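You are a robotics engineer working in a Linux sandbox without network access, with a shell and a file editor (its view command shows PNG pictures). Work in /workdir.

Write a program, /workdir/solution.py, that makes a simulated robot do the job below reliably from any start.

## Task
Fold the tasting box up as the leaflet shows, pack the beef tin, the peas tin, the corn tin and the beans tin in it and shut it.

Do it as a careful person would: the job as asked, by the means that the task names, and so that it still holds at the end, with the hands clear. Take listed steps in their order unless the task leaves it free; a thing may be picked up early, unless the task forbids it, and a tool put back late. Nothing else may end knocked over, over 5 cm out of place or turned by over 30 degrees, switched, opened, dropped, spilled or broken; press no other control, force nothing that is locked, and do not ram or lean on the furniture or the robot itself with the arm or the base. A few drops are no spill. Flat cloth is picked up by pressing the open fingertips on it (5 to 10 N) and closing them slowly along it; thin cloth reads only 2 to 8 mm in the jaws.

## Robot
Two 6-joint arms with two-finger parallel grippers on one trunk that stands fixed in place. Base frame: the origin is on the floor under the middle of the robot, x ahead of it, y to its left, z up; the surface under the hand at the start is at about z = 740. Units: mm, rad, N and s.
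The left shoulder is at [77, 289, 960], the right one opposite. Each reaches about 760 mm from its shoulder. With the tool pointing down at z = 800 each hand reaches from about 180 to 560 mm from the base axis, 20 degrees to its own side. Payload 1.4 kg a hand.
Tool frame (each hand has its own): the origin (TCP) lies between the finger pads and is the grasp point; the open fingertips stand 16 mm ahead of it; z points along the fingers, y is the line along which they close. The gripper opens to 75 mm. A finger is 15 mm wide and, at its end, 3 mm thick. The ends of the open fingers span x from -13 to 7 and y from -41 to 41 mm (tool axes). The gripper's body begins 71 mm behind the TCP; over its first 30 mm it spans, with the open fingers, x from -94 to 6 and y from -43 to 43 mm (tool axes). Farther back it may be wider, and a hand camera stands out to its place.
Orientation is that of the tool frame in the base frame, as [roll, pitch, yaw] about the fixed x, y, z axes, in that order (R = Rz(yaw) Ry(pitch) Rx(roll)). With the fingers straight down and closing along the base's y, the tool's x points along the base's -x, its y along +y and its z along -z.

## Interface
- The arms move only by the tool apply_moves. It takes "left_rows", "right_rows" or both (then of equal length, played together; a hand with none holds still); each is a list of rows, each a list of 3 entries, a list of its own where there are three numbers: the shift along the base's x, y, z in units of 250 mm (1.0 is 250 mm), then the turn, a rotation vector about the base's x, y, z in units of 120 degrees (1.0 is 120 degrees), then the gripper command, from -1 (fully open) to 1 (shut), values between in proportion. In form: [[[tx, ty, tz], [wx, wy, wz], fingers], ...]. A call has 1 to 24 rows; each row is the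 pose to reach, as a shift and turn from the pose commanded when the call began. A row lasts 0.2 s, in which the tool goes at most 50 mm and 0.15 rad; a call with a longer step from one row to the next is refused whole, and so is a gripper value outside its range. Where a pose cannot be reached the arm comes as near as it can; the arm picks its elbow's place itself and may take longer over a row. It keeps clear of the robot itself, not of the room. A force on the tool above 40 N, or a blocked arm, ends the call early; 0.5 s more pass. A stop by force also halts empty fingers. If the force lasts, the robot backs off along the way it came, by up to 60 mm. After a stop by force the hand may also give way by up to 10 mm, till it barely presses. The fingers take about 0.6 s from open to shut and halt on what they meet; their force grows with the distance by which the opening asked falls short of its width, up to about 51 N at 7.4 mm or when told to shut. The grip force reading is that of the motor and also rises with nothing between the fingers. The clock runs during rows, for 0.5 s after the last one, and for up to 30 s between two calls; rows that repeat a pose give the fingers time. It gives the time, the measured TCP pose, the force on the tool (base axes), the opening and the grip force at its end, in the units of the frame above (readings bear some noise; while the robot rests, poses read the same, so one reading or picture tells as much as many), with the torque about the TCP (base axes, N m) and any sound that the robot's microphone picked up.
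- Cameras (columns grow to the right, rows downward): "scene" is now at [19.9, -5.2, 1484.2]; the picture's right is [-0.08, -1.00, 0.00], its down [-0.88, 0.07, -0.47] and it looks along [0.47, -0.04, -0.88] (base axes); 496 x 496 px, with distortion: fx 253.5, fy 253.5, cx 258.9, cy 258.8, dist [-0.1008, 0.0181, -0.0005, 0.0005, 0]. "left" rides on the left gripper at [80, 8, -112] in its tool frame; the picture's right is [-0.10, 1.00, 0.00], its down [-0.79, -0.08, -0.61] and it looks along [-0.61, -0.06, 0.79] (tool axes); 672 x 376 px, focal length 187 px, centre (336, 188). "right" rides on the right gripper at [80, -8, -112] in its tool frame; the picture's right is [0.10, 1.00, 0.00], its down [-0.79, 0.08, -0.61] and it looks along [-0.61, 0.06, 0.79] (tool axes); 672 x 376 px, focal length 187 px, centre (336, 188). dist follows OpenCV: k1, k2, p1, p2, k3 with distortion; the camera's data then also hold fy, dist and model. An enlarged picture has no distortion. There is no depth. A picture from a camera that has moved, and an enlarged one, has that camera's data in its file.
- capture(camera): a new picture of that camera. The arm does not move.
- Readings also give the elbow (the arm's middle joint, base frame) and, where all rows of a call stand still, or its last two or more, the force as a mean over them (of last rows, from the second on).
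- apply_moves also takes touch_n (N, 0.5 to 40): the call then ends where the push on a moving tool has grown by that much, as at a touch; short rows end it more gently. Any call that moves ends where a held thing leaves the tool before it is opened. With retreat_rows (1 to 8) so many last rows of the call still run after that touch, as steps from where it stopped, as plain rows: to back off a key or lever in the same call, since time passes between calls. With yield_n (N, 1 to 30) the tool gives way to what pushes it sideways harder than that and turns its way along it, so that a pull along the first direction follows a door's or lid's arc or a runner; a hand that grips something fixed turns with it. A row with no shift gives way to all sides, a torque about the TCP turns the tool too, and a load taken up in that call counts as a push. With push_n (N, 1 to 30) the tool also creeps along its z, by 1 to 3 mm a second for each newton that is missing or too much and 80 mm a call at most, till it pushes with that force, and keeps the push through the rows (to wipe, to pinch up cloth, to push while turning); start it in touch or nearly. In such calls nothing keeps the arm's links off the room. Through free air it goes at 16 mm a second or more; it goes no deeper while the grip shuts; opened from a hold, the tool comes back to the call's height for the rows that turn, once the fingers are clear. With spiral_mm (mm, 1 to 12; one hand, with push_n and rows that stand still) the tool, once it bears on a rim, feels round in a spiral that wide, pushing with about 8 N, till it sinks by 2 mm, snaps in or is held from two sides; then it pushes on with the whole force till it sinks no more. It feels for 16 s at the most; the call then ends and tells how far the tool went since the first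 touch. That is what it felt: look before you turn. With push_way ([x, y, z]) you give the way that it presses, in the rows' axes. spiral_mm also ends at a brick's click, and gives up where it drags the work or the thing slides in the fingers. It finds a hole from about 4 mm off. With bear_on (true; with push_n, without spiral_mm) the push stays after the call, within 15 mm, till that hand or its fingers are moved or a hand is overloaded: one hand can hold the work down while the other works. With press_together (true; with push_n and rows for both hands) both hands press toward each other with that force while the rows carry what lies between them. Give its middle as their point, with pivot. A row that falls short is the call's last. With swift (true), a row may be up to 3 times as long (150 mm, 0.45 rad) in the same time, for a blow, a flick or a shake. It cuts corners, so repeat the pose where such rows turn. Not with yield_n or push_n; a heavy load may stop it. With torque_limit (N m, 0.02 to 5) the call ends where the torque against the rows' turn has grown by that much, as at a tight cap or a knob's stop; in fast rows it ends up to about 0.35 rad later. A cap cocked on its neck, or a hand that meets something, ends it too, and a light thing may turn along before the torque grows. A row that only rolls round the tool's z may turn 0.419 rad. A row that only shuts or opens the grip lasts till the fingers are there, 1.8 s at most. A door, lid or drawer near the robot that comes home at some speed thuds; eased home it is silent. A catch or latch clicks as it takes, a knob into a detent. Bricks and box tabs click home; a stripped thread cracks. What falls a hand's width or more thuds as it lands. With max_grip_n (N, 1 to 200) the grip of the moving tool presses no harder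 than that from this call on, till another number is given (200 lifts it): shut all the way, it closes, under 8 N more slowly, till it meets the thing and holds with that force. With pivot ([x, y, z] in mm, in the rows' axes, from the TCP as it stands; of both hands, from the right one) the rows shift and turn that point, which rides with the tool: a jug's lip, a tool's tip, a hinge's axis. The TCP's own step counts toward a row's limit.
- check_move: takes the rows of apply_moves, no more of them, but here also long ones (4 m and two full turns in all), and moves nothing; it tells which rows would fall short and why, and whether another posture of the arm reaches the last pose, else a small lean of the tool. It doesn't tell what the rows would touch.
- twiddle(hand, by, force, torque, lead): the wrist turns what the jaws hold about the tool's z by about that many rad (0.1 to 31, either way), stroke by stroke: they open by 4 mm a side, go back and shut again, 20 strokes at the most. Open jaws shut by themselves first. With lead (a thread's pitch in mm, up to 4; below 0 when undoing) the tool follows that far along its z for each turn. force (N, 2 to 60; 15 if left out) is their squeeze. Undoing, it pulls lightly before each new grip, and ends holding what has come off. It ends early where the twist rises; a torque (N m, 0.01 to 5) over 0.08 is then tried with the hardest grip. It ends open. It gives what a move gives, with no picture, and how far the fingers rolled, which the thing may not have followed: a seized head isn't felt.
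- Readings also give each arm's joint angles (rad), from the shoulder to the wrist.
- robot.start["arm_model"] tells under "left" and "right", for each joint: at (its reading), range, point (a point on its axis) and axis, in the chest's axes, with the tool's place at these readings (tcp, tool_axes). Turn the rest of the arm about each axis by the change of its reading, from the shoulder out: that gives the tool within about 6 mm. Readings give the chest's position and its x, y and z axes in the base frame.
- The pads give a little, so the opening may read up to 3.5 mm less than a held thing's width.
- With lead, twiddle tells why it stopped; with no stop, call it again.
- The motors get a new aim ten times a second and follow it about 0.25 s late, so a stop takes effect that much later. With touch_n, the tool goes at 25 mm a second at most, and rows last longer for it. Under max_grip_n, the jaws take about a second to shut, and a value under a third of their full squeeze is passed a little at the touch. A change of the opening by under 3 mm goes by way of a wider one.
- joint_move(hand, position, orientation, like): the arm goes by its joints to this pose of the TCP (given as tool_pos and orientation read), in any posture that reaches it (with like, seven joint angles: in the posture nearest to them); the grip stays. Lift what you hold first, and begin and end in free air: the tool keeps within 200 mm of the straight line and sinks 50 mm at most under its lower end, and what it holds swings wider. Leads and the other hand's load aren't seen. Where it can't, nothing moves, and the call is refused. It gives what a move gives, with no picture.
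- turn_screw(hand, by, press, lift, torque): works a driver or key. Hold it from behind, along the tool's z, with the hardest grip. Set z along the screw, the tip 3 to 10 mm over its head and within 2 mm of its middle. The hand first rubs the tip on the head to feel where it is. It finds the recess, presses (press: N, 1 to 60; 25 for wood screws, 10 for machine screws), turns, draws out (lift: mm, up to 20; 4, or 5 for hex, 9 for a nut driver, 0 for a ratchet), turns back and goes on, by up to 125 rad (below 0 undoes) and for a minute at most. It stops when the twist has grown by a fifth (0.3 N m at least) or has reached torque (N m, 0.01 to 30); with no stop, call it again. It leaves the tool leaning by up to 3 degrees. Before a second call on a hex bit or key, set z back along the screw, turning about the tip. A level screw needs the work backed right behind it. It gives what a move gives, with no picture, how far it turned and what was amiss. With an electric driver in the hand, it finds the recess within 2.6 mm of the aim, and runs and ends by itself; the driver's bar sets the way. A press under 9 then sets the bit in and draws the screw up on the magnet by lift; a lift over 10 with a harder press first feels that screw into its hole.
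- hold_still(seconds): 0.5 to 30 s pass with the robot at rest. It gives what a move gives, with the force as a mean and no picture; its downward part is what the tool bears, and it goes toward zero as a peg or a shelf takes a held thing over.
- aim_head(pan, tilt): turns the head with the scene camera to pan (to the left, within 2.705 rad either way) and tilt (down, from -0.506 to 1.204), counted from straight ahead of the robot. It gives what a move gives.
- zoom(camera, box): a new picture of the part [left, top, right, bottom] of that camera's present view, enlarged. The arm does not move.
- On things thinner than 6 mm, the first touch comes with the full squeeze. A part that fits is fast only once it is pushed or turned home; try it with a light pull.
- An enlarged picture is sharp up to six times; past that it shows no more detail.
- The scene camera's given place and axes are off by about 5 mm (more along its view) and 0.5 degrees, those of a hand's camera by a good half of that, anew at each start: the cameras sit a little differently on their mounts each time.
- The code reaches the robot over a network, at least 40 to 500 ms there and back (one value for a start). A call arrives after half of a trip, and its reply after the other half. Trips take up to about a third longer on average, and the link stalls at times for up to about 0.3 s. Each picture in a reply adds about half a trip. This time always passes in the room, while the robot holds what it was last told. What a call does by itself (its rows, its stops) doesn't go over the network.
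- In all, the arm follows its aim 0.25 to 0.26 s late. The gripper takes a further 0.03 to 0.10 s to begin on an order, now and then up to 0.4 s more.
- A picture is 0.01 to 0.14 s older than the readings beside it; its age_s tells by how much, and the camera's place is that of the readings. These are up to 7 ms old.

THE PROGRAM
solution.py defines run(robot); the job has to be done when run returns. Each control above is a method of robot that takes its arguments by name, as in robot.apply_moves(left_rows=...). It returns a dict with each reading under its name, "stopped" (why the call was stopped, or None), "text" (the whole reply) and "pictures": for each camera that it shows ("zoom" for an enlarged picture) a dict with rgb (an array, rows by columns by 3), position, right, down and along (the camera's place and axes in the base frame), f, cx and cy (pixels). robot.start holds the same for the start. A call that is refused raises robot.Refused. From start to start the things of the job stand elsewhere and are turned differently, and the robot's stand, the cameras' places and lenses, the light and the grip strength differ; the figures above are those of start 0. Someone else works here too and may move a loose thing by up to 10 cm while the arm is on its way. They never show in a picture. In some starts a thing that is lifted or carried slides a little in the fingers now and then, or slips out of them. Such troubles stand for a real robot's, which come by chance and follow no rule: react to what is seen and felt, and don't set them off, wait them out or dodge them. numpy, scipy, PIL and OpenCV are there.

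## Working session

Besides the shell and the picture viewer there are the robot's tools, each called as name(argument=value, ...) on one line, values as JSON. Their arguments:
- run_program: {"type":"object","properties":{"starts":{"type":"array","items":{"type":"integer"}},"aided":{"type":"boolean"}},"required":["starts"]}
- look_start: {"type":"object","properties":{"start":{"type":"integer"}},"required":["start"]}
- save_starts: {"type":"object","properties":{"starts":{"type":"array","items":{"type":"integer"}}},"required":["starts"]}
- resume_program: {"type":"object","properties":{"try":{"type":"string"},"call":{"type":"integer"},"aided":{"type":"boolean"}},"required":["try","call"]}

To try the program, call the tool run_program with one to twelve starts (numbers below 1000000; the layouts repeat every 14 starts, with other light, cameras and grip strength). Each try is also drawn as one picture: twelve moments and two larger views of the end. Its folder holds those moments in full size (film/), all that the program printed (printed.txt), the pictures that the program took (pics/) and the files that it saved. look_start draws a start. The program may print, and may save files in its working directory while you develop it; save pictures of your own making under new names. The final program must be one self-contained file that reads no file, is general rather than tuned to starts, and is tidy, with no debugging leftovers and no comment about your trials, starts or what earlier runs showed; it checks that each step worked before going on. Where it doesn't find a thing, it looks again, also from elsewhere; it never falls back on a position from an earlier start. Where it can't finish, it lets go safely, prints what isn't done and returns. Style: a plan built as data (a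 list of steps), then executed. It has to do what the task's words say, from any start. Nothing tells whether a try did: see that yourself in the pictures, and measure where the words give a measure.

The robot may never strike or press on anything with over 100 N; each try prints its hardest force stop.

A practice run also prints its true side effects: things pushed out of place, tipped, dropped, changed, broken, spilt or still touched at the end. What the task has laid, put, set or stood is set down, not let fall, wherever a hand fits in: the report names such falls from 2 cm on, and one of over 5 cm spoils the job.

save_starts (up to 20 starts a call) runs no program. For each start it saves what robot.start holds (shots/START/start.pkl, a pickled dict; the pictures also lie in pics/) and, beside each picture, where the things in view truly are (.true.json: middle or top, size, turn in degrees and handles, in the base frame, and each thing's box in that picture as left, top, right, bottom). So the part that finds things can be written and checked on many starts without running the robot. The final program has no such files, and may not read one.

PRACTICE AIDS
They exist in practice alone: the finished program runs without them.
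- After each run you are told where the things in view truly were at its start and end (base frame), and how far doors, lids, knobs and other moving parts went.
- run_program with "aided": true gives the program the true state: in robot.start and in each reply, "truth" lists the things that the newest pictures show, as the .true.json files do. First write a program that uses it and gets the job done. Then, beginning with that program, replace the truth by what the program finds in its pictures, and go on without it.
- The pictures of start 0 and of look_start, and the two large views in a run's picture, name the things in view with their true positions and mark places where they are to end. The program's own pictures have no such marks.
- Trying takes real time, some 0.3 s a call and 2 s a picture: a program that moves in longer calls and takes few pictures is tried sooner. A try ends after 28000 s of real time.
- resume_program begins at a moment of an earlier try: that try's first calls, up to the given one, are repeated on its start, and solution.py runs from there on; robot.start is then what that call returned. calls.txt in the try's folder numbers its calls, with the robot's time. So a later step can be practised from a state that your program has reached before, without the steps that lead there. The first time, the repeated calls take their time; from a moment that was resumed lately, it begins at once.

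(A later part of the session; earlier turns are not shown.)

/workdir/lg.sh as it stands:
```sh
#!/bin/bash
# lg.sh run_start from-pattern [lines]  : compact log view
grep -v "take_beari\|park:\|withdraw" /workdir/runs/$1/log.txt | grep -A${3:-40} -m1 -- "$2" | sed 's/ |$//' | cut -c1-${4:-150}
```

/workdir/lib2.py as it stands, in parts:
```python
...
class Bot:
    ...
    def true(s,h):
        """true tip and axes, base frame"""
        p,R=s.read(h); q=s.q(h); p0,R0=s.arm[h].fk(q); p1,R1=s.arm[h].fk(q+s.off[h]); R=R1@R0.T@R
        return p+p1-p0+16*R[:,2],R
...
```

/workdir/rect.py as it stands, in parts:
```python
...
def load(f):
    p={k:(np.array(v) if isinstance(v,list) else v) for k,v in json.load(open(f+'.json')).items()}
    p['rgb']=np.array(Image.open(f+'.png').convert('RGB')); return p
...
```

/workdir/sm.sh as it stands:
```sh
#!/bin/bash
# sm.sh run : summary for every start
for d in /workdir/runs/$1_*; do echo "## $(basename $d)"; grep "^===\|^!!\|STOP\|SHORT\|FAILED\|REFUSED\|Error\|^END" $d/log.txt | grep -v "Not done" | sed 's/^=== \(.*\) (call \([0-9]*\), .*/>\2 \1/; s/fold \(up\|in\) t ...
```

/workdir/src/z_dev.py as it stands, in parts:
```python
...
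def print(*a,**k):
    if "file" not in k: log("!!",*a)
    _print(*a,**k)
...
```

```bash
cd /workdir; ls start0/pics; ls shots
```

```text
000_left.json
000_left.png
000_right.json
000_right.png
000_scene.json
000_scene.png
0
1
10
11
12
13
2
3
4
5
6
7
8
9
```

```bash
cd /workdir; ls runs/069_start0; python3 - <<'E'
import json,glob
for s in range(14):
    t=json.load(open(glob.glob(f'shots/{s}/pics/*scene.true.json')[0]))
    t=t if isinstance(t,list) else t.get('things',t)
    b=[x for x in t if x['name']=='tasting box'][0]
    print(s,b['centre'],b['yaw'])
E
./sm.sh 069 110 1400
```

```text
calls.txt
film
film.png
log.txt
pics
printed.txt
rec.pkl
solution.py
state.pkl
0 [467.0, -88.0, 741.0] -124.0
1 [331.0, -46.0, 741.0] -88.0
2 [469.0, 47.0, 741.0] -73.0
3 [362.0, 69.0, 741.0] -96.0
4 [457.0, -46.0, 741.0] -125.0
5 [408.0, -23.0, 741.0] -102.0
6 [378.0, -6.0, 741.0] -64.0
7 [300.0, 17.0, 741.0] -74.0
8 [424.0, 60.0, 741.0] -120.0
9 [453.0, 103.0, 741.0] -79.0
10 [403.0, 40.0, 741.0] -86.0
11 [395.0, 39.0, 741.0] -82.0
12 [359.0, -40.0, 741.0] -122.0
13 [389.0, 119.0, 741.0] -105.0
## 069_start0
>6 take the bearings of the hands;>15 right side;>214 left side;>282 right front ear;>304 right back ear;>332 left front ear;>354 left back ear;>382 raise the front wall;>450 roll the inner wall down into its slots;[489] roll_front:1272 r IW=31 STOP stopped in row 3 (right hand): the held thing left the tool; the commanded ;>542 fold the lid's right wing;>638 fold the lid's left wing;!! fold the lid's left wing: the box has been moved;!! fold the lid's left wing: the card keeps slipping off the finger;>850 raise the back wall;>890 fold the tuck flap;>934 pack the beef tin;>975 pack the peas tin;>1018 pack the corn tin;>1058 pack the beans tin;>1100 shut the lid;[1137] shut_lid:1490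 l SHORT left hand would fall short: row 14, 15, 16, 17, 18, 19, 20, 21, 22, 23, 24 (row 1;!! shut the lid: a hand did not get where it was sent;[1143] park:435 l STOP stopped in row 4 (left hand): the arm was blocked (arm near the other arm); the command;!! while withdrawing: stopped in row 4 (left hand): the arm was blocked (arm near the other arm); the commande;[1145] park:435 l SHORT left hand would fall short: row 3, 4 (row 3: the arm would meet the other arm; short b;!! while withdrawing: a hand did not get where it was sent;[1147] park:435 l STOP stopped in row 2 (left hand): the arm was blocked (arm near the other arm); the command;!! while withdrawing: stopped in row 2 (left hand): the arm wa

## 069_start1
>6 take the bearings of the hands;>15 right side;>216 left side;>284 right front ear;>306 right back ear;>334 left front ear;>356 left back ear;>384 raise the front wall;>452 roll the inner wall down into its slots;[491] roll_front:1272 r IW=28 STOP stopped in row 3 (right hand): the held thing left the tool; the commanded ;[515] roll_front:1287 r RS=88 WT=70 IW=108 STOP stopped in row 2 (right hand): the held thing left the tool; t;>544 fold the lid's right wing;>640 fold the lid's left wing;!! fold the lid's left wing: the box has been moved;>757 raise the back wall;>795 fold the tuck flap;END call 927, 1498 s real {'RFE': 90, 'RS': 90, 'RBE': 90, 'LFE': 90, 'LS': 89, 'FW': 89, 'WT': 90, 'IW': 89, ;

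## 069_start10
>6 take the bearings of the hands;>15 right side;>196 left side;>264 right front ear;>286 right back ear;>314 left front ear;>336 left back ear;>364 raise the front wall;>432 roll the inner wall down into its slots;END call 795, 1260 s real {'LFE': 66, 'LS': 70, 'RFE': 52, 'LBE': 90, 'RS': 79, 'WT': 1, 'IW': 1, 'FW': 16, 'R;

## 069_start3
>6 take the bearings of the hands;>15 right side;>218 left side;>286 right front ear;>308 right back ear;>336 left front ear;>358 left back ear;>386 raise the front wall;>454 roll the inner wall down into its slots;>558 fold the lid's right wing;END call 792, 1418 s real {'LFE': 90, 'LS': 89, 'LBE': 93, 'IW': 90, 'WT': 89, 'FW': 89, 'RFE': 90, 'RS': 89, ;

## 069_start4
>6 take the bearings of the hands;[12] SEE FAILED [436.0,-40.0,-36.0] d[-21.0,6.0,-1.0] mis2.8  21s;!! take the bearings of the hands: the box is not seen in the shape it should have;[18] SEE FAILED [436.0,-40.0,-36.0] d[-21.0,6.0,-1.0] mis2.8  18s;!! take the bearings of the hands: the box is not seen in the shape it should have;[24] SEE FAILED [436.0,-40.0,-36.0] d[-21.0,6.0,-1.0] mis2.8  20s;!! take the bearings of the hands: the box is not seen in the shape it should have;[30] SEE FAILED [436.0,-40.0,-36.0] d[-21.0,6.0,-1.0] mis2.8  20s;!! take the bearings of the hands: the box is not seen in the shape it should have;[36] SEE FAILED [436.0,-40.0,-36.0] d[-21.0,6.0,-1.0] mis2.8  20s;!! take the bearings of the hands: the box is not seen in the shape it should have;[42] SEE FAILED [436.0,-40.0,-36.0] d[-21.0,6.0,-1.0] mis2.8  18s;!! take the bearings of the hands: the box is not seen in the shape it should have;END call 42, 131 s real {'RS': 0, 'RBE': 0, 'RFE': 0, 'RW': 0, 'LFE': 0, 'IW': 0};

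## 069_start5
>6 take the bearings of the hands;>15 right side;!! right side: the finger has found nothing to press on;>205 left side;>273 right front ear;>295 right back ear;>323 left front ear;>345 left back ear;>401 raise the front wall;>469 roll the inner wall down into its slots;[508] roll_front:1272 r WT=96 IW=33 STOP stopped in row 3 (right hand): the held thing left the tool; the comm;[510] roll_front:1272 r STOP stopped in row 1 (right hand): the held thing left the tool; the commanded pose i;>575 fold the lid's right wing;>682 fold the lid's left wing;>756 raise the back wall;>794 fold the tuck flap;>838 pack the beef tin;>881 pack the peas tin;>922 pack the corn tin;>964 pack the beans tin;>1004 shut the lid;!! The box is folded, packed and shut.;END call 1097, 1712 s real {'RFE': 90, 'RS': 90, 'LFE': 90, 'RBE': 89, 'LS': 89, 'WT': 88, 'FW': 89, 'IW': 91,;

## 069_start8
>6 take the bearings of the hands;>15 right side;>238 left side;>306 right front ear;>328 right back ear;>356 left front ear;>378 left back ear;[393] fold_back_:1183 l LBE=172 box[445,4,-6] STOP stopped in row 5 (left hand): the held thing left the tool;;>408 raise the front wall;>476 roll the inner wall down into its slots;>564 fold the lid's right wing;>656 fold the lid's left wing;>730 raise the back wall;>768 fold the tuck flap;END call 898, 1483 s real {'LFE': 90, 'IW': 90, 'WT': 89, 'FW': 89, 'LS': 89, 'RBE': 93, 'RW': 91, 'LID': -3, ;

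## 069_start9
>6 take the bearings of the hands;>15 right side;>209 left side;>279 right front ear;>301 right back ear;>329 left front ear;>351 left back ear;>379 raise the front wall;>447 roll the inner wall down into its slots;[750] roll_front:1280 l STOP stopped in row 4 (left hand): the arm was blocked; the commanded pose is now the ;!! roll the inner wall down into its slots: stopped in row 4 (left hand): the arm was blocked; the commanded p;END call 765, 1257 s real {'LFE': 58, 'LS': 84, 'LBE': 92, 'IW': 1, 'WT': 1, 'FW': 14, 'RFE': 53, 'RS': 78, 'R;
```

```bash
cd /workdir; cat s1.py; for s in 0 3; do ./lg.sh 069_start$s "=== fold the lid's right wing" 42 140; echo; done
```

```text
import re,glob,sys
for d in sorted(glob.glob('runs/06[9]*')):
    L=open(d+'/log.txt').read().split('\n'); cur={}; key=None; out=[]
    for l in L:
        if l.startswith('==='):
            m=re.search(r"(right|left) (side|wing)",l); key=(m.group(1)[0]+m.group(2)[0]).upper() if m else None
            if key: out.append('\n   '+key+':')
        if '|' in l:
            for k,v in re.findall(r' ([A-Z]+)=(-?\d+)',l.split('|')[1]): cur[k]=int(v)
        if key and 'loosen:1103' in l: out.append('max%d(e%s)'%(cur.get(key,0),re.search(r'e\[(-?\d+)',l).group(1)))
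        if key and 'fold_flap:1130' in l: out.append('set%d'%cur.get(key,0))
        if key and 'fold_flap:1131' in l: out.append('w'+re.search(r'p\[.*?,.*?,(-?\d+)',l).group(1))
        if key and 'fold_flap:1132' in l: out.append('->%d;'%cur.get(key,0))
        if key and 'hold_down:1071' in l: out.append('pin%s'%re.search(r'p\[.*?,.*?,(-?\d+)',l).group(1))
        if key and l.startswith('!!'): out.append('!!')
    print(d[5:],' '.join(out))
=== fold the lid's right wing (call 542, 850 s real, 640 s robot)
[543] TIN beef scene [390,222,72] d[-0.5,2.0,0.0,1.0]
[543] TIN peas scene [494,276,-14] d[-1.2,2.5,0.0,0.5]
[544] TIN corn scene [332,-355,8] d[2.2,4.0,0.0,1.0]
[544] TIN beans scene [408,-274,23] d[0.8,4.5,0.0,1.0]
[546] slide_box:1046 r p[88,-5,80] e[1,-5,3] F[0,0,1] o36
[548] slide_box:1047 r p[86,-2,34] e[0,-2,2] F[1,-1,1] o36
[550] slide_box:1047 r p[86,0,31] e[-1,-1,1] F[2,-4,0] o36
[552] slide_box:1048 r p[85,0,31] e[-1,-1,1] F[-1,2,2] o2
[554] slide_box:1049 r p[71,-69,31] e[0,1,1] F[1,4,3] o2 | box[337,-4,0]
[556] slide_box:1050 r p[71,-69,31] e[0,0,1] F[1,-1,1] o36
[560] SEE [339.0,-2.5,0.4] d[2.0,1.5,0.4] mis0.5 RS=90/90 1s
[562] hold_down:1069 r p[97,192,61] e[2,0,1] F[0,1,2] o0
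[564] hold_down:1070 r p[97,193,16] e[2,1,1] F[0,0,1] o0
[566] hold_down:1071 r p[96,191,0] e[1,-1,-15] F[6,-4,13] o0
[567] SEE [339.5,-2.5,0.3] d[2.5,1.5,0.3] mis0.5  1s
[569] loosen:1098 l p[-110,190,68] e[0,-2,2] F[0,0,1] o50
[571] touch_down:1079 l p[-112,191,17] e[-2,-1,2] F[0,0,1] o50
[573] touch_down:1080 l p[-111,191,8] e[-1,-1,1] F[-1,-4,1] o50
[575] touch_down:1081 l p[-111,191,3] e[-1,-1,-4] F[-2,-4,7] o50
[577] loosen:1101 l p[-92,190,1] e[-24,-2,-6] F[-9,-5,6] o50
[579] loosen:1102 l p[-90,190,18] e[-25,-2,-17] F[-6,4,-2] o50 | RW=4
[581] loosen:1103 l p[-34,193,138] e[-18,1,-4] F[-7,-4,4] o50 | RW=43 LW=4 box[338,-27,-1]
[583] loosen:1105 l p[-113,189,49] e[-3,-3,-8] F[2,7,0] o50 | RW=0 LW=1 box[338,-1,-1]
[586] loosen:1109 r p[94,192,6] e[-2,2,-18] F[0,3,0] o0 | RW=7
[592] hold_down:1069 l p[-45,181,63] e[-3,-1,3] F[-1,-1,1] o0 | RW=9
[594] hold_down:1070 l p[-45,183,18] e[-3,1,3] F[-1,-2,1] o0
[596] hold_down:1071 l p[-44,181,-1] e[-2,-1,-16] F[-2,-3,8] o0
[597] SEE [340.8,0.8,0.1] d[2.8,1.8,1.1] mis0.4 RW=0/9 2s
[599] fold_flap:1130 r p[118,191,68] e[3,-1,1] F[0,0,2] o38
[601] fold_flap:1131 r p[114,193,8] e[2,1,2] F[-1,0,2] o38
[603] fold_flap:1132 r p[82,192,27] e[34,0,-6] F[12,-4,5] o39 | RW=48
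[605] fold_flap:1136 r p[65,193,31] e[21,1,-5] F[8,-5,1] o39 | RW=79
[607] fold_flap:1136 r p[54,193,28] e[16,1,0] F[6,-6,4] o28 | RW=117
[609] fold_flap:1136 r p[49,193,22] e[10,1,1] F[2,-1,4] o20 | RW=140
[611] fold_flap:1144 r p[48,193,20] e[9,1,2] F[3,0,4] o20 | RW=145
[613] fold_flap:1144 r p[47,193,18] e[9,1,3] F[2,-1,4] o20 | RW=149
[615] fold_flap:1144 r p[46,193,16] e[7,1,3] F[3,-1,4] o20 | RW=155
[617] fold_flap:1144 r p[45,193,13] e[6,1,3] F[4,-6,4] o20 | RW=162
[619] fold_flap:1144 r p[44,193,12] e[5,1,4] F[2,-1,4] o20 | RW=166
[621] fold_flap:1144 r p[44,193,9] e[4,1,4] F[3,1,7] o20 | RW=172
[623] fold_flap:1144 r p[44,193,9] e[3,1,5] F[1,1,8] o20
[625] fold_flap:1144 r p[44,193,9] e[3,1,6] F[1,1,9] o20

=== fold the lid's right wing (call 558, 961 s real, 770 s robot)
[559] TIN beef scene [385,424,-15] d[-12.2,1.5,0.0,-0.5]
[559] TIN peas scene [467,335,-24] d[-14.0,1.0,0.0,0.0]
[560] TIN corn scene [381,-234,62] d[-12.2,5.5,0.0,0.0]
[560] TIN beans scene [494,-254,-17] d[-14.5,6.5,0.0,0.0]
[562] slide_box:1046 r p[85,-2,80] e[-1,-2,3] F[-1,0,2] o36
[564] slide_box:1047 r p[85,-2,35] e[-1,-2,3] F[0,-1,1] o36
[566] slide_box:1047 r p[87,-1,31] e[-1,-2,1] F[2,-3,1] o36
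[568] slide_box:1048 r p[86,0,31] e[-1,-1,1] F[-1,1,2] o2
[570] slide_box:1049 r p[82,-63,31] e[0,0,1] F[0,3,4] o2 | box[351,-6,0]
[572] slide_box:1050 r p[81,-62,31] e[-1,1,1] F[0,-1,0] o36
[576] SEE [340.2,-3.0,-0.2] d[-10.8,3.0,-0.2] mis0.7 RS=90/90 2s
[578] hold_down:1069 r p[97,192,63] e[2,0,3] F[1,0,1] o0
[580] hold_down:1070 r p[97,192,18] e[2,0,3] F[1,-2,1] o0
[582] hold_down:1071 r p[95,191,-4] e[0,-1,-19] F[1,-2,5] o0
[583] SEE [340.2,-3.0,-0.6] d[-10.8,3.0,-0.6] mis0.7  2s
[585] loosen:1098 l p[-113,191,68] e[-3,-1,2] F[0,-1,2] o50
[587] touch_down:1079 l p[-112,192,17] e[-2,0,2] F[0,-1,1] o50
[589] touch_down:1080 l p[-111,191,9] e[-2,-1,3] F[-1,0,1] o50
[591] touch_down:1081 l p[-112,192,4] e[-2,0,-3] F[-1,0,7] o50
[593] loosen:1101 l p[-90,192,2] e[-23,0,-4] F[-10,-5,6] o50
[595] loosen:1102 l p[-89,193,20] e[-24,1,-15] F[-7,1,-3] o50 | RW=4
[597] loosen:1103 l p[-26,194,132] e[-9,2,-11] F[-3,1,0] o50 | RW=42 LW=3 box[352,-28,-1]
[599] loosen:1105 l p[-112,192,54] e[-2,0,-3] F[-1,-4,-1] o50 | RW=1 LW=1 box[354,0,-2]
[602] loosen:1109 r p[91,193,0] e[-3,1,-20] F[-1,0,-1] o0 | RW=4
[608] hold_down:1069 l p[-43,182,62] e[-1,0,2] F[0,-1,1] o0 | RW=9
[610] hold_down:1070 l p[-43,182,17] e[-1,0,2] F[0,0,1] o0
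[612] hold_down:1071 l p[-42,181,-1] e[0,-1,-16] F[-1,-1,9] o0
[613] SEE [343.8,3.5,-1.3] d[-10.2,3.5,0.7] mis0.6 RW=0/9 2s
[615] fold_flap:1130 r p[116,191,69] e[1,-1,2] F[-1,-1,1] o38
[617] fold_flap:1131 r p[114,192,8] e[1,0,2] F[0,0,1] o38
[619] fold_flap:1132 r p[49,194,35] e[1,2,1] F[2,-5,0] o38 | RW=14
[621] fold_flap:1136 r p[45,194,37] e[1,2,2] F[3,-6,0] o38
[623] fold_flap:1136 r p[39,189,29] e[1,-3,1] F[2,-5,1] o28
[625] fold_flap:1136 r p[40,191,24] e[1,-1,3] F[0,0,2] o20
[627] fold_flap:1144 r p[42,190,20] e[0,-2,2] F[-1,0,1] o20
[629] fold_flap:1144 r p[44,190,17] e[0,-2,2] F[-1,2,0] o20
[631] fold_flap:1144 r p[46,191,15] e[0,-1,2] F[-1,1,1] o20
[633] fold_flap:1144 r p[46,191,13] e[0,-1,2] F[0,-1,0] o20
[635] fold_flap:1144 r p[45,191,10] e[0,-1,2] F[1,-2,1] o20
[637] fold_flap:1144 r p[45,191,8] e[-1,-1,3] F[0,0,3] o20
[639] fold_flap:1146 r p[96,196,81] e[-1,4,-3] F[0,0,-2] o20
[648] SEE [343.2,2.5,-1.7] d[-10.8,3.5,0.3] mis0.8 RW=20/14 3s
```

```bash
cd /workdir; ./lg.sh 069_start5 "=== raise the front" 95 135
```

```text
=== raise the front wall (call 401, 667 s real, 446 s robot)
[403] hold_down:1069 l p[-5,-87,60] e[-2,-4,0] F[-1,0,2] o0
[405] hold_down:1070 l p[-3,-85,17] e[0,-2,2] F[-1,0,2] o0
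[407] hold_down:1071 l p[-5,-88,-2] e[-2,-5,-17] F[-8,-6,30] o0
[408] SEE [399.5,-2.5,-6.0] d[-4.5,0.5,-0.0] mis0.5  2s
[410] loosen_fro:1198 r p[93,27,77] e[1,-1,3] F[0,0,1] o44
[412] loosen_fro:1199 r p[93,29,32] e[1,1,2] F[0,0,2] o44
[414] loosen_fro:1199 r p[93,28,29] e[2,1,2] F[0,-1,1] o44
[416] loosen_fro:1200 r p[90,27,28] e[3,0,1] F[2,-4,1] o16
[418] loosen_fro:1201 r p[88,28,29] e[1,1,1] F[3,-2,2] o2 | RS=84
[420] loosen_fro:1202 r p[95,-35,93] e[8,-8,-9] F[-3,4,-8] o2 | RFE=80 LFE=71 LS=73 FW=45 BW=-1 box[379,-7,-9]
[422] loosen_fro:1204 r p[95,7,57] e[8,-7,0] F[3,-3,1] o2 | RFE=70 RS=86 LFE=68 FW=17 box[397,-10,-9]
[424] loosen_fro:1205 l p[-16,-105,69] e[6,7,-4] F[1,2,-1] o0 | box[401,-5,-8]
[426] loosen_fro:1206 r p[87,27,30] e[0,0,2] F[3,-3,2] o2 | RS=84 box[405,1,-7]
[428] loosen_fro:1207 r p[86,28,30] e[-1,0,3] F[0,0,0] o44 | RS=82
[433] SEE [400.2,2.2,-7.2] d[-4.8,1.2,-0.2] mis0.6 FW=19/17 LS=78/73 RS=82/82 4s
[435] hold_down:1069 l p[-37,-6,60] e[-2,-1,0] F[0,0,2] o0
[437] hold_down:1070 l p[-36,-4,16] e[-1,1,1] F[-1,0,1] o0
[439] hold_down:1071 l p[-35,-7,-2] e[0,-2,-17] F[-3,-2,10] o0
[440] SEE [400.0,1.8,-6.9] d[-5.0,0.8,0.1] mis0.5 LS=78/73 2s
[442] raise_fron:1222 r p[22,-142,56] e[2,0,2] F[0,0,2] o73
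[444] raise_fron:1223 r p[22,-141,17] e[2,1,1] F[0,-1,2] o73
[446] raise_fron:1226 r p[22,-132,18] e[2,-11,-2] F[0,-5,0] o73
[448] raise_fron:1226 r p[23,-124,30] e[3,-13,-4] F[-3,-2,-1] o73 | WT=2 FW=25
[450] raise_fron:1226 r p[21,-115,44] e[1,-9,-5] F[-2,-1,-1] o73 | RS=80 WT=4 FW=32 IW=3
[452] raise_fron:1226 r p[20,-107,57] e[0,-5,-4] F[-1,-2,-3] o66 | RFE=72 RS=77 WT=5 FW=40 IW=4
[454] raise_fron:1226 r p[20,-96,69] e[0,-4,-4] F[-1,-1,-3] o55 | RFE=75 RS=75 LFE=72 LS=71 WT=7 FW=50 box[405,-1,-7]
[456] raise_fron:1226 r p[21,-84,77] e[1,-6,-3] F[0,-2,-3] o46 | RFE=79 LFE=78 FW=60 IW=6
[458] raise_fron:1226 r p[23,-72,79] e[3,-8,-3] F[0,-4,-1] o35 | RFE=84 RS=73 LFE=83 FW=74
[460] raise_fron:1226 r p[25,-57,75] e[5,-8,-4] F[-3,1,0] o30 | RFE=89 LFE=89 WT=6 FW=89 IW=5
[462] raise_fron:1227 r p[14,-129,134] e[-6,2,1] F[0,0,-2] o60 | RFE=70 LFE=68 WT=1 FW=44 IW=1
[469] SEE [400.0,-1.5,-6.8] d[-5.0,0.5,0.2] mis1.3 FW=46/44 LS=78/71 RS=82/73 2s
=== roll the inner wall down into its slots (call 469, 760 s real, 519 s robot)
[471] hold_side:1235 l p[-90,-7,75] e[1,-2,3] F[0,0,1] o44
[472] SEE [400.0,-1.5,-6.6] d[-5.0,0.5,0.4] mis1.3 LS=78/71 RS=82/73 1s
[474] hold_side:1238 l p[-89,-5,25] e[2,0,3] F[0,0,1] o44
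[476] hold_side:1238 l p[-91,-4,22] e[1,0,2] F[0,0,2] o44
[478] hold_side:1239 l p[-85,-3,22] e[2,2,2] F[-3,-5,1] o14 | box[406,-12,-6]
[480] hold_side:1240 l p[-83,-2,22] e[4,2,2] F[-1,-4,2] o2 | LFE=86 LS=90 FW=34 box[406,-5,-7]
[482] hold_side:1241 l p[-84,-2,19] e[4,2,-1] F[0,2,22] o2
[484] SEE [400.8,-4.5,-6.5] d[-5.2,0.5,0.5] mis0.4 LS=100/90 LFE=-0/86 RFE=59/69 14s
[486] roll_front:1260 r p[40,-167,117] e[5,-2,-3] F[2,0,0] o0
[488] roll_front:1265 r p[41,-150,48] e[6,-13,-7] F[2,-6,2] o0 | FW=40
[490] roll_front:1267 r p[15,-118,73] e[0,-2,0] F[2,-2,0] o0 | RFE=78 RS=71 LFE=88 FW=62
[492] roll_front:1267 r p[3,-90,82] e[3,-2,-1] F[4,-3,0] o0 | RFE=85 WT=4 FW=77 IW=3
[494] roll_front:1267 r p[1,-66,82] e[1,-6,-2] F[3,-5,1] o0 | RFE=92 LFE=90 WT=8 FW=91 IW=6
[496] roll_front:1268 r p[1,-57,77] e[1,-10,-2] F[2,-6,4] o0 | RFE=95 WT=18 IW=13
[498] roll_front:1272 r p[-1,-59,62] e[-1,-2,1] F[1,-2,5] o44 | RFE=104 RS=76 WT=49
[500] roll_front:1272 r p[0,-54,51] e[0,0,2] F[3,-2,5] o49 | RS=83 WT=65
[502] roll_front:1272 r p[0,-52,41] e[-5,4,5] F[-1,-1,4] o47 | RFE=99 RS=87 WT=79
[504] roll_front:1272 r p[1,-54,38] e[-14,3,7] F[0,-4,5] o38 | RFE=94 RS=89 WT=90
[506] roll_front:1272 r p[5,-56,33] e[-20,3,9] F[-5,-1,5] o33 | RFE=90 WT=98
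[508] roll_front:1272 r p[9,-61,30] e[-26,2,12] F[0,0,4] o26 | WT=96 IW=33 STOP stopped in row 3 (right hand): the held thing left the 
[510] roll_front:1272 r p[8,-61,31] e[-27,2,12] F[0,0,2] o26 | STOP stopped in row 1 (right hand): the held thing left the tool; the co
[512] roll_front:1272 r p[11,-60,29] e[-24,3,11] F[-4,-3,4] o26
[514] roll_front:1275 l p[-86,-3,20] e[0,0,-3] F[-1,-3,16] o2
[516] roll_front:1276 l p[-89,-5,12] e[-2,-2,-10] F[-1,-1,2] o30 | IW=36 box[409,-11,-6]
[518] roll_front:1277 l p[-85,-1,70] e[1,2,-17] F[0,0,0] o30
[520] SEE [402.5,-11.5,-5.7] d[-6.5,-0.5,0.3] mis0.5 WT=90/97 IW=90/36 2s
[522] roll_front:1280 l p[-66,-75,78] e[-6,-7,-2] F[1,2,-1] o0
[524] roll_front:1281 l p[-61,-69,61] e[-1,-1,1] F[0,1,1] o0
[526] roll_front:1284 l p[-60,-71,45] e[0,-3,-15] F[-3,0,12] o0
[528] roll_front:1285 r p[22,-57,11] e[-13,7,6] F[-2,0,4] o30 | IW=52
[530] roll_front:1287 r p[22,-62,11] e[-13,8,6] F[-1,1,6] o21 | WT=88 IW=73 box[411,-12,-5]
[532] roll_front:1287 r p[23,-62,10] e[-12,8,6] F[1,-3,9] o18 | WT=80 IW=84
[534] roll_front:1287 r p[23,-62,10] e[-12,8,6] F[1,-2,8] o18
[536] roll_front:1287 r p[23,-62,11] e[-12,8,7] F[1,-2,7] o18 | IW=87
[538] roll_front:1287 r p[23,-63,10] e[-12,7,6] F[0,-3,11] o14 | WT=71 IW=101
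[540] roll_front:1288 r p[31,-68,6] e[-4,2,2] F[0,0,1] o30 | LS=88 IW=106
[542] roll_front:1284 l p[-57,-73,46] e[3,-2,1] F[-7,2,21] o0
[544] roll_front:1285 r p[33,-64,5] e[-2,0,2] F[2,-4,2] o30
[546] roll_front:1287 r p[35,-69,2] e[0,1,-1] F[-1,3,-1] o18
[548] roll_front:1287 r p[35,-68,1] e[0,2,-1] F[0,2,-1] o12 | box[410,-14,-5]
[550] roll_front:1287 r p[36,-69,1] e[1,1,-1] F[1,0,0] o9 | WT=79 IW=101
[552] roll_front:1287 r p[36,-69,1] e[1,1,-1] F[0,2,0] o9 | HEARD click, click
[554] roll_front:1287 r p[35,-69,1] e[0,1,-1] F[4,0,0] o9
[556] roll_front:1288 r p[36,-75,2] e[1,-5,0] F[0,0,1] o30 | WT=83 IW=96
[558] roll_front:1291 r p[56,-67,62] e[-4,3,0] F[-1,-1,-1] o30 | WT=86 IW=94
[560] roll_front:1292 l p[-56,-72,44] e[1,1,-2] F[-7,0,20] o0 | WT=87 IW=92
[570] side_view:850 r p[182,-20,71] e[2,0,1] F[0,0,2] o0
[575] SEE [405.5,-13.8,-4.6] d[-5.5,0.2,0.4] mis0.9 FW=90/89 WT=90/88 IW=90/91 2s
=== fold the lid's right wing (call 575, 927 s real, 620 s robot)
[576] TIN beef scene [329,238,86] d[-4.8,-1.0,0.0,0.5]
[576] TIN peas scene [470,232,-42] d[-6.0,-0.5,0.0,0.0]
[577] TIN corn scene [338,-236,-40] d[-5.2,1.5,0.0,0.0]
[577] TIN beans scene [442,-226,74] d[-5.5,1.8,0.0,0.0]
[579] slide_box:1046 r p[87,-2,80] e[1,-2,3] F[-1,1,1] o36
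[581] slide_box:1047 r p[85,-1,34] e[-2,-1,2] F[0,-1,2] o36
[583] slide_box:1047 r p[86,0,32] e[-2,-1,2] F[2,-2,1] o36
[585] slide_box:1048 r p[86,-1,31] e[-1,-2,1] F[-2,2,2] o2
[587] slide_box:1049 r p[82,-65,31] e[2,-2,1] F[-1,5,4] o2 | box[343,-6,-1]
[589] slide_box:1050 r p[82,-65,31] e[2,-1,1] F[0,1,0] o36
[593] SEE [339.5,-5.5,-0.9] d[-3.5,0.5,0.1] mis0.7 RS=90/90 2s
[595] hold_down:1069 r p[95,189,63] e[0,-3,3] F[-1,1,2] o0
[597] hold_down:1070 r p[96,190,16] e[1,-2,1] F[1,-4,1] o0
[599] hold_down:1071 r p[94,189,-1] e[-1,-3,-16] F[3,0,10] o0
```

```bash
cd /workdir; ./lg.sh 069_start10 "=== roll the" 22 135;  ./lg.sh 069_start9 "=== roll the" 20 135
```

```text
=== roll the inner wall down into its slots (call 432, 666 s real, 441 s robot)
[434] hold_side:1235 l p[-92,-7,75] e[-1,-2,3] F[1,0,2] o44
[435] SEE [400.0,9.5,0.6] d[-1.0,-1.5,0.6] mis1.3 LS=76/70 RS=82/71 1s
[437] hold_side:1238 l p[-91,-6,25] e[1,-1,3] F[1,0,2] o44
[439] hold_side:1238 l p[-92,-6,22] e[0,-2,2] F[-2,-2,2] o44
[441] hold_side:1239 l p[-87,-3,21] e[0,1,1] F[-2,-3,1] o14 | LS=73 box[403,3,1]
[443] hold_side:1240 l p[-83,-3,22] e[4,1,2] F[2,2,2] o2 | LFE=77 LS=89 FW=14 box[401,7,0]
[445] hold_side:1241 l p[-83,-4,19] e[4,0,-1] F[0,1,22] o2
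[447] SEE [400.5,6.8,0.2] d[-0.5,-0.2,0.2] mis0.3 LS=95/89 LFE=4/78 14s
[449] roll_front:1260 r p[40,-166,119] e[5,-1,-1] F[3,-1,-1] o0 | LFE=80
[451] roll_front:1265 r p[35,-135,55] e[0,2,1] F[-1,0,-2] o0
[453] roll_front:1267 r p[14,-114,75] e[-1,2,2] F[1,-1,0] o0 | FW=16
[455] roll_front:1267 r p[-1,-87,85] e[-1,2,1] F[2,-3,0] o0
[457] roll_front:1267 r p[0,-58,84] e[0,1,1] F[2,-3,0] o0
[459] roll_front:1268 r p[0,-45,80] e[0,2,1] F[3,-3,0] o0
[461] roll_front:1272 r p[1,-57,62] e[1,0,1] F[1,0,2] o44
[463] roll_front:1272 r p[0,-56,48] e[0,-1,0] F[-1,0,1] o48 | FW=18
[465] roll_front:1272 r p[5,-57,36] e[0,-1,1] F[0,1,1] o46 | LFE=81
[467] roll_front:1272 r p[15,-56,32] e[0,1,1] F[2,-3,2] o38
[469] roll_front:1272 r p[27,-60,23] e[2,-1,-1] F[1,-2,1] o33 | RFE=63
[471] roll_front:1272 r p[36,-64,17] e[1,-1,-2] F[-2,3,0] o26 | RFE=55 FW=19
[473] roll_front:1275 l p[-85,-5,20] e[0,0,-2] F[1,6,18] o2
[475] roll_front:1276 l p[-84,-4,22] e[1,1,0] F[1,0,0] o30 | LFE=68 LS=81 FW=26
=== roll the inner wall down into its slots (call 447, 705 s real, 514 s robot)
[448] TIN beef scene [383,312,83] d[-0.8,-1.2,0.0,-1.0]
[448] TIN peas scene [484,348,96] d[-1.5,-2.5,0.0,-0.5]
[449] TIN corn scene [379,-233,-44] d[-1.2,0.8,0.0,0.5]
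[449] TIN beans scene [500,-248,117] d[-2.8,0.8,0.0,0.0]
[451] slide_box:1046 r p[89,3,80] e[-3,3,3] F[0,-1,1] o36
[453] slide_box:1047 r p[89,1,33] e[-2,1,1] F[1,-2,1] o36
[455] slide_box:1047 r p[94,-9,26] e[1,-8,-5] F[-1,0,-2] o36
[457] slide_box:1047 r p[88,7,38] e[-3,1,2] F[1,-2,1] o36
[459] slide_box:1048 r p[88,4,37] e[-3,-2,1] F[-2,3,2] o2 | FW=29 RFE=77 RS=85 box[488,40,4]
[461] slide_box:1049 r p[122,10,37] e[-4,3,1] F[-1,1,3] o2 | FW=22 BW=1 box[503,6,0]
[463] slide_box:1050 r p[125,7,37] e[-2,0,1] F[0,-2,2] o36 | FW=29 RFE=73 RS=83
[467] SEE [501.0,7.0,0.0] d[-2.0,1.0,0.0] mis1.7 FW=42/29 RS=83/83 2s
[469] hold_side:1235 l p[-89,-6,72] e[2,-1,0] F[-1,-4,1] o44
[471] SEE [500.5,6.2,0.4] d[-2.5,0.2,0.4] mis0.4  6s
[473] hold_side:1238 l p[-89,-2,24] e[3,1,2] F[0,0,1] o44
[475] hold_side:1238 l p[-93,-7,20] e[1,-2,0] F[1,0,-1] o44
[477] hold_side:1238 l p[-93,-6,20] e[0,-3,-2] F[3,2,-2] o44
[479] hold_side:1239 l p[-88,-6,20] e[0,-3,-2] F[1,2,-1] o14
[481] hold_side:1240 l p[-85,-5,21] e[3,-3,0] F[0,2,1] o2 | LS=90 FW=6 RFE=69 box[503,12,0]
[483] hold_side:1241 l p[-87,-9,17] e[2,-7,-4] F[-3,-5,15] o2 | FW=4
```

```bash
cd /workdir; ./lg.sh 069_start5 "=== raise the back" 45 135; ./lg.sh 069_start8 "=== fold the tuck" 16 135;
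```

```text
=== raise the back wall (call 756, 1219 s real, 813 s robot)
[758] hold_down:1069 l p[-40,-22,62] e[-2,0,2] F[0,0,1] o0
[760] hold_down:1070 l p[-40,-22,16] e[-2,0,1] F[1,0,1] o0
[762] hold_down:1071 l p[-43,-25,-3] e[-5,-3,-18] F[-7,-7,31] o0
[763] SEE [340.0,-6.0,-0.8] d[-4.0,1.0,0.2] mis0.6  2s
[765] raise_back:1311 r p[82,189,84] e[1,-3,0] F[-1,1,1] o30
[767] raise_back:1312 r p[80,212,20] e[-1,-3,1] F[2,-7,1] o30
[769] raise_back:1312 r p[80,216,19] e[-2,-1,2] F[3,-7,1] o30
[771] raise_back:1313 r p[82,217,19] e[0,0,2] F[0,0,3] o3 | RW=90
[773] raise_back:1316 r p[85,193,70] e[3,-2,-4] F[-2,7,-2] o3 | LID=6
[775] raise_back:1316 r p[85,150,113] e[3,-2,-5] F[-1,4,-4] o3
[777] raise_back:1316 r p[84,105,130] e[3,-2,-6] F[-2,5,-3] o3 | LID=4
[779] raise_back:1316 r p[85,75,134] e[3,-3,-7] F[-1,4,-4] o3 | BW=76 box[344,-10,-2]
[781] raise_back:1316 r p[86,51,133] e[4,-3,-6] F[-2,4,-4] o3 | BW=85 RW=89 LID=1
[783] raise_back:1317 r p[84,139,122] e[2,-3,-2] F[2,-3,-1] o3 | RW=91 LID=5 box[351,-12,1]
[785] raise_back:1318 r p[84,138,122] e[2,-3,-2] F[0,-1,0] o30 | LID=-0
[787] raise_back:1319 r p[78,97,175] e[-4,4,2] F[-2,3,1] o30 | BW=30
[794] SEE [348.8,-11.8,0.4] d[-3.2,0.2,-0.6] mis0.4 BW=29/30 RW=98/91 2s
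=== fold the tuck flap (call 794, 1294 s real, 856 s robot)
[796] hold_down:1069 l p[-40,-22,61] e[-2,0,1] F[0,0,2] o0
[798] hold_down:1070 l p[-39,-22,17] e[-1,0,2] F[0,1,2] o0
[800] hold_down:1071 l p[-42,-25,-3] e[-4,-3,-18] F[-9,-7,32] o0
[801] SEE [348.8,-11.2,0.2] d[-3.2,0.8,-0.8] mis0.4 RW=98/91 2s
[803] fold_tuck:1336 r p[58,221,143] e[4,-4,2] F[-1,0,2] o75
[805] fold_tuck:1337 r p[33,246,82] e[3,-3,2] F[4,-7,1] o75
[807] fold_tuck:1338 r p[28,89,195] e[-2,13,1] F[1,2,2] o36 | BW=75 LID=9
[809] fold_tuck:1340 r p[28,100,196] e[-2,7,3] F[2,-5,-1] o24
[811] fold_tuck:1340 r p[33,89,190] e[2,2,-2] F[-4,6,2] o24 | BW=77
[813] fold_tuck:1340 r p[29,94,196] e[0,4,2] F[3,-5,-2] o24 | LID=6
[815] fold_tuck:1341 r p[29,93,197] e[0,3,2] F[2,-3,0] o2 | TK=8
[817] fold_tuck:1343 r p[29,115,189] e[0,1,1] F[0,2,3] o2 | LID=14 TK=32 box[352,-14,1]
[819] fold_tuck:1343 r p[30,150,173] e[1,1,1] F[-2,2,2] o2 | LID=10 TK=63
[821] fold_tuck:1343 r p[30,178,150] e[1,-1,2] F[0,0,3] o2 | LID=8 TK=86
[823] fold_tuck:1343 r p[30,195,132] e[1,-1,2] F[-1,1,2] o2 | TK=102
[825] fold_tuck:1343 r p[30,202,120] e[1,-1,1] F[-1,0,3] o2 | LID=6 TK=115
[827] fold_tuck:1343 r p[31,210,108] e[2,0,1] F[-2,-1,3] o2 | TK=126
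[829] fold_tuck:1344 r p[30,210,110] e[1,0,2] F[0,0,2] o70 | LID=2 TK=64
[831] fold_tuck:1346 r p[44,195,173] e[2,1,5] F[0,-1,-2] o70 | BW=29
[838] SEE [350.0,-14.2,-0.2] d[-3.0,0.8,-0.2] mis0.4 BW=30/29 TK=68/64 RW=98/91 3s
=== pack the beef tin (call 838, 1375 s real, 903 s robot)
[839] TIN beef scene [329,238,86] d[-4.8,-1.0,0.0,0.5]
[839] TIN peas scene [470,232,-42] d[-6.0,-0.5,0.0,0.0]
[840] TIN corn scene [338,-236,-40] d[-5.2,1.5,0.0,0.0]
[840] TIN beans scene [442,-226,74] d[-5.5,1.8,0.0,0.0]
[842] pack_tin:1423 l p[-252,-24,65] e[0,-2,1] F[0,-1,1] o75
[843] TIN beef left [329,240,86] d[-5.2,1.0,0.0,1.0]
=== fold the tuck flap (call 768, 1240 s real, 930 s robot)
[770] hold_down:1069 l p[-41,-24,59] e[-3,-2,-1] F[0,-1,2] o0
[772] hold_down:1070 l p[-40,-23,15] e[-2,-1,0] F[0,0,1] o0
[774] hold_down:1071 l p[-43,-25,-3] e[-5,-3,-18] F[-8,-7,32] o0
[775] SEE [351.2,-8.0,2.5] d[-0.8,6.0,-0.5] mis0.5 RW=98/91 2s
[777] fold_tuck:1336 r p[55,221,146] e[1,-3,2] F[1,0,1] o75
[779] fold_tuck:1337 r p[32,245,83] e[2,-3,0] F[3,-6,0] o75
[781] fold_tuck:1338 r p[30,80,193] e[0,3,-1] F[0,-1,-2] o36 | BW=34 box[353,-15,3]
[783] fold_tuck:1340 r p[30,95,195] e[0,3,2] F[2,-6,-2] o24
[785] fold_tuck:1340 r p[32,89,189] e[2,-2,-3] F[-2,6,1] o24
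[787] fold_tuck:1340 r p[29,96,197] e[0,2,1] F[2,-5,-1] o24
[789] fold_tuck:1341 r p[29,95,197] e[1,1,1] F[1,-3,-1] o0
[791] fold_tuck:1343 r p[30,113,186] e[1,-5,-4] F[-2,5,1] o0
[793] fold_tuck:1343 r p[30,149,168] e[2,-3,-5] F[-2,5,1] o0
[795] fold_tuck:1343 r p[29,179,149] e[1,-3,-2] F[0,-1,2] o0
[797] fold_tuck:1343 r p[27,197,130] e[-1,-2,-1] F[-1,-1,1] o0
[799] fold_tuck:1343 r p[29,204,118] e[1,-2,-2] F[1,0,2] o0
```

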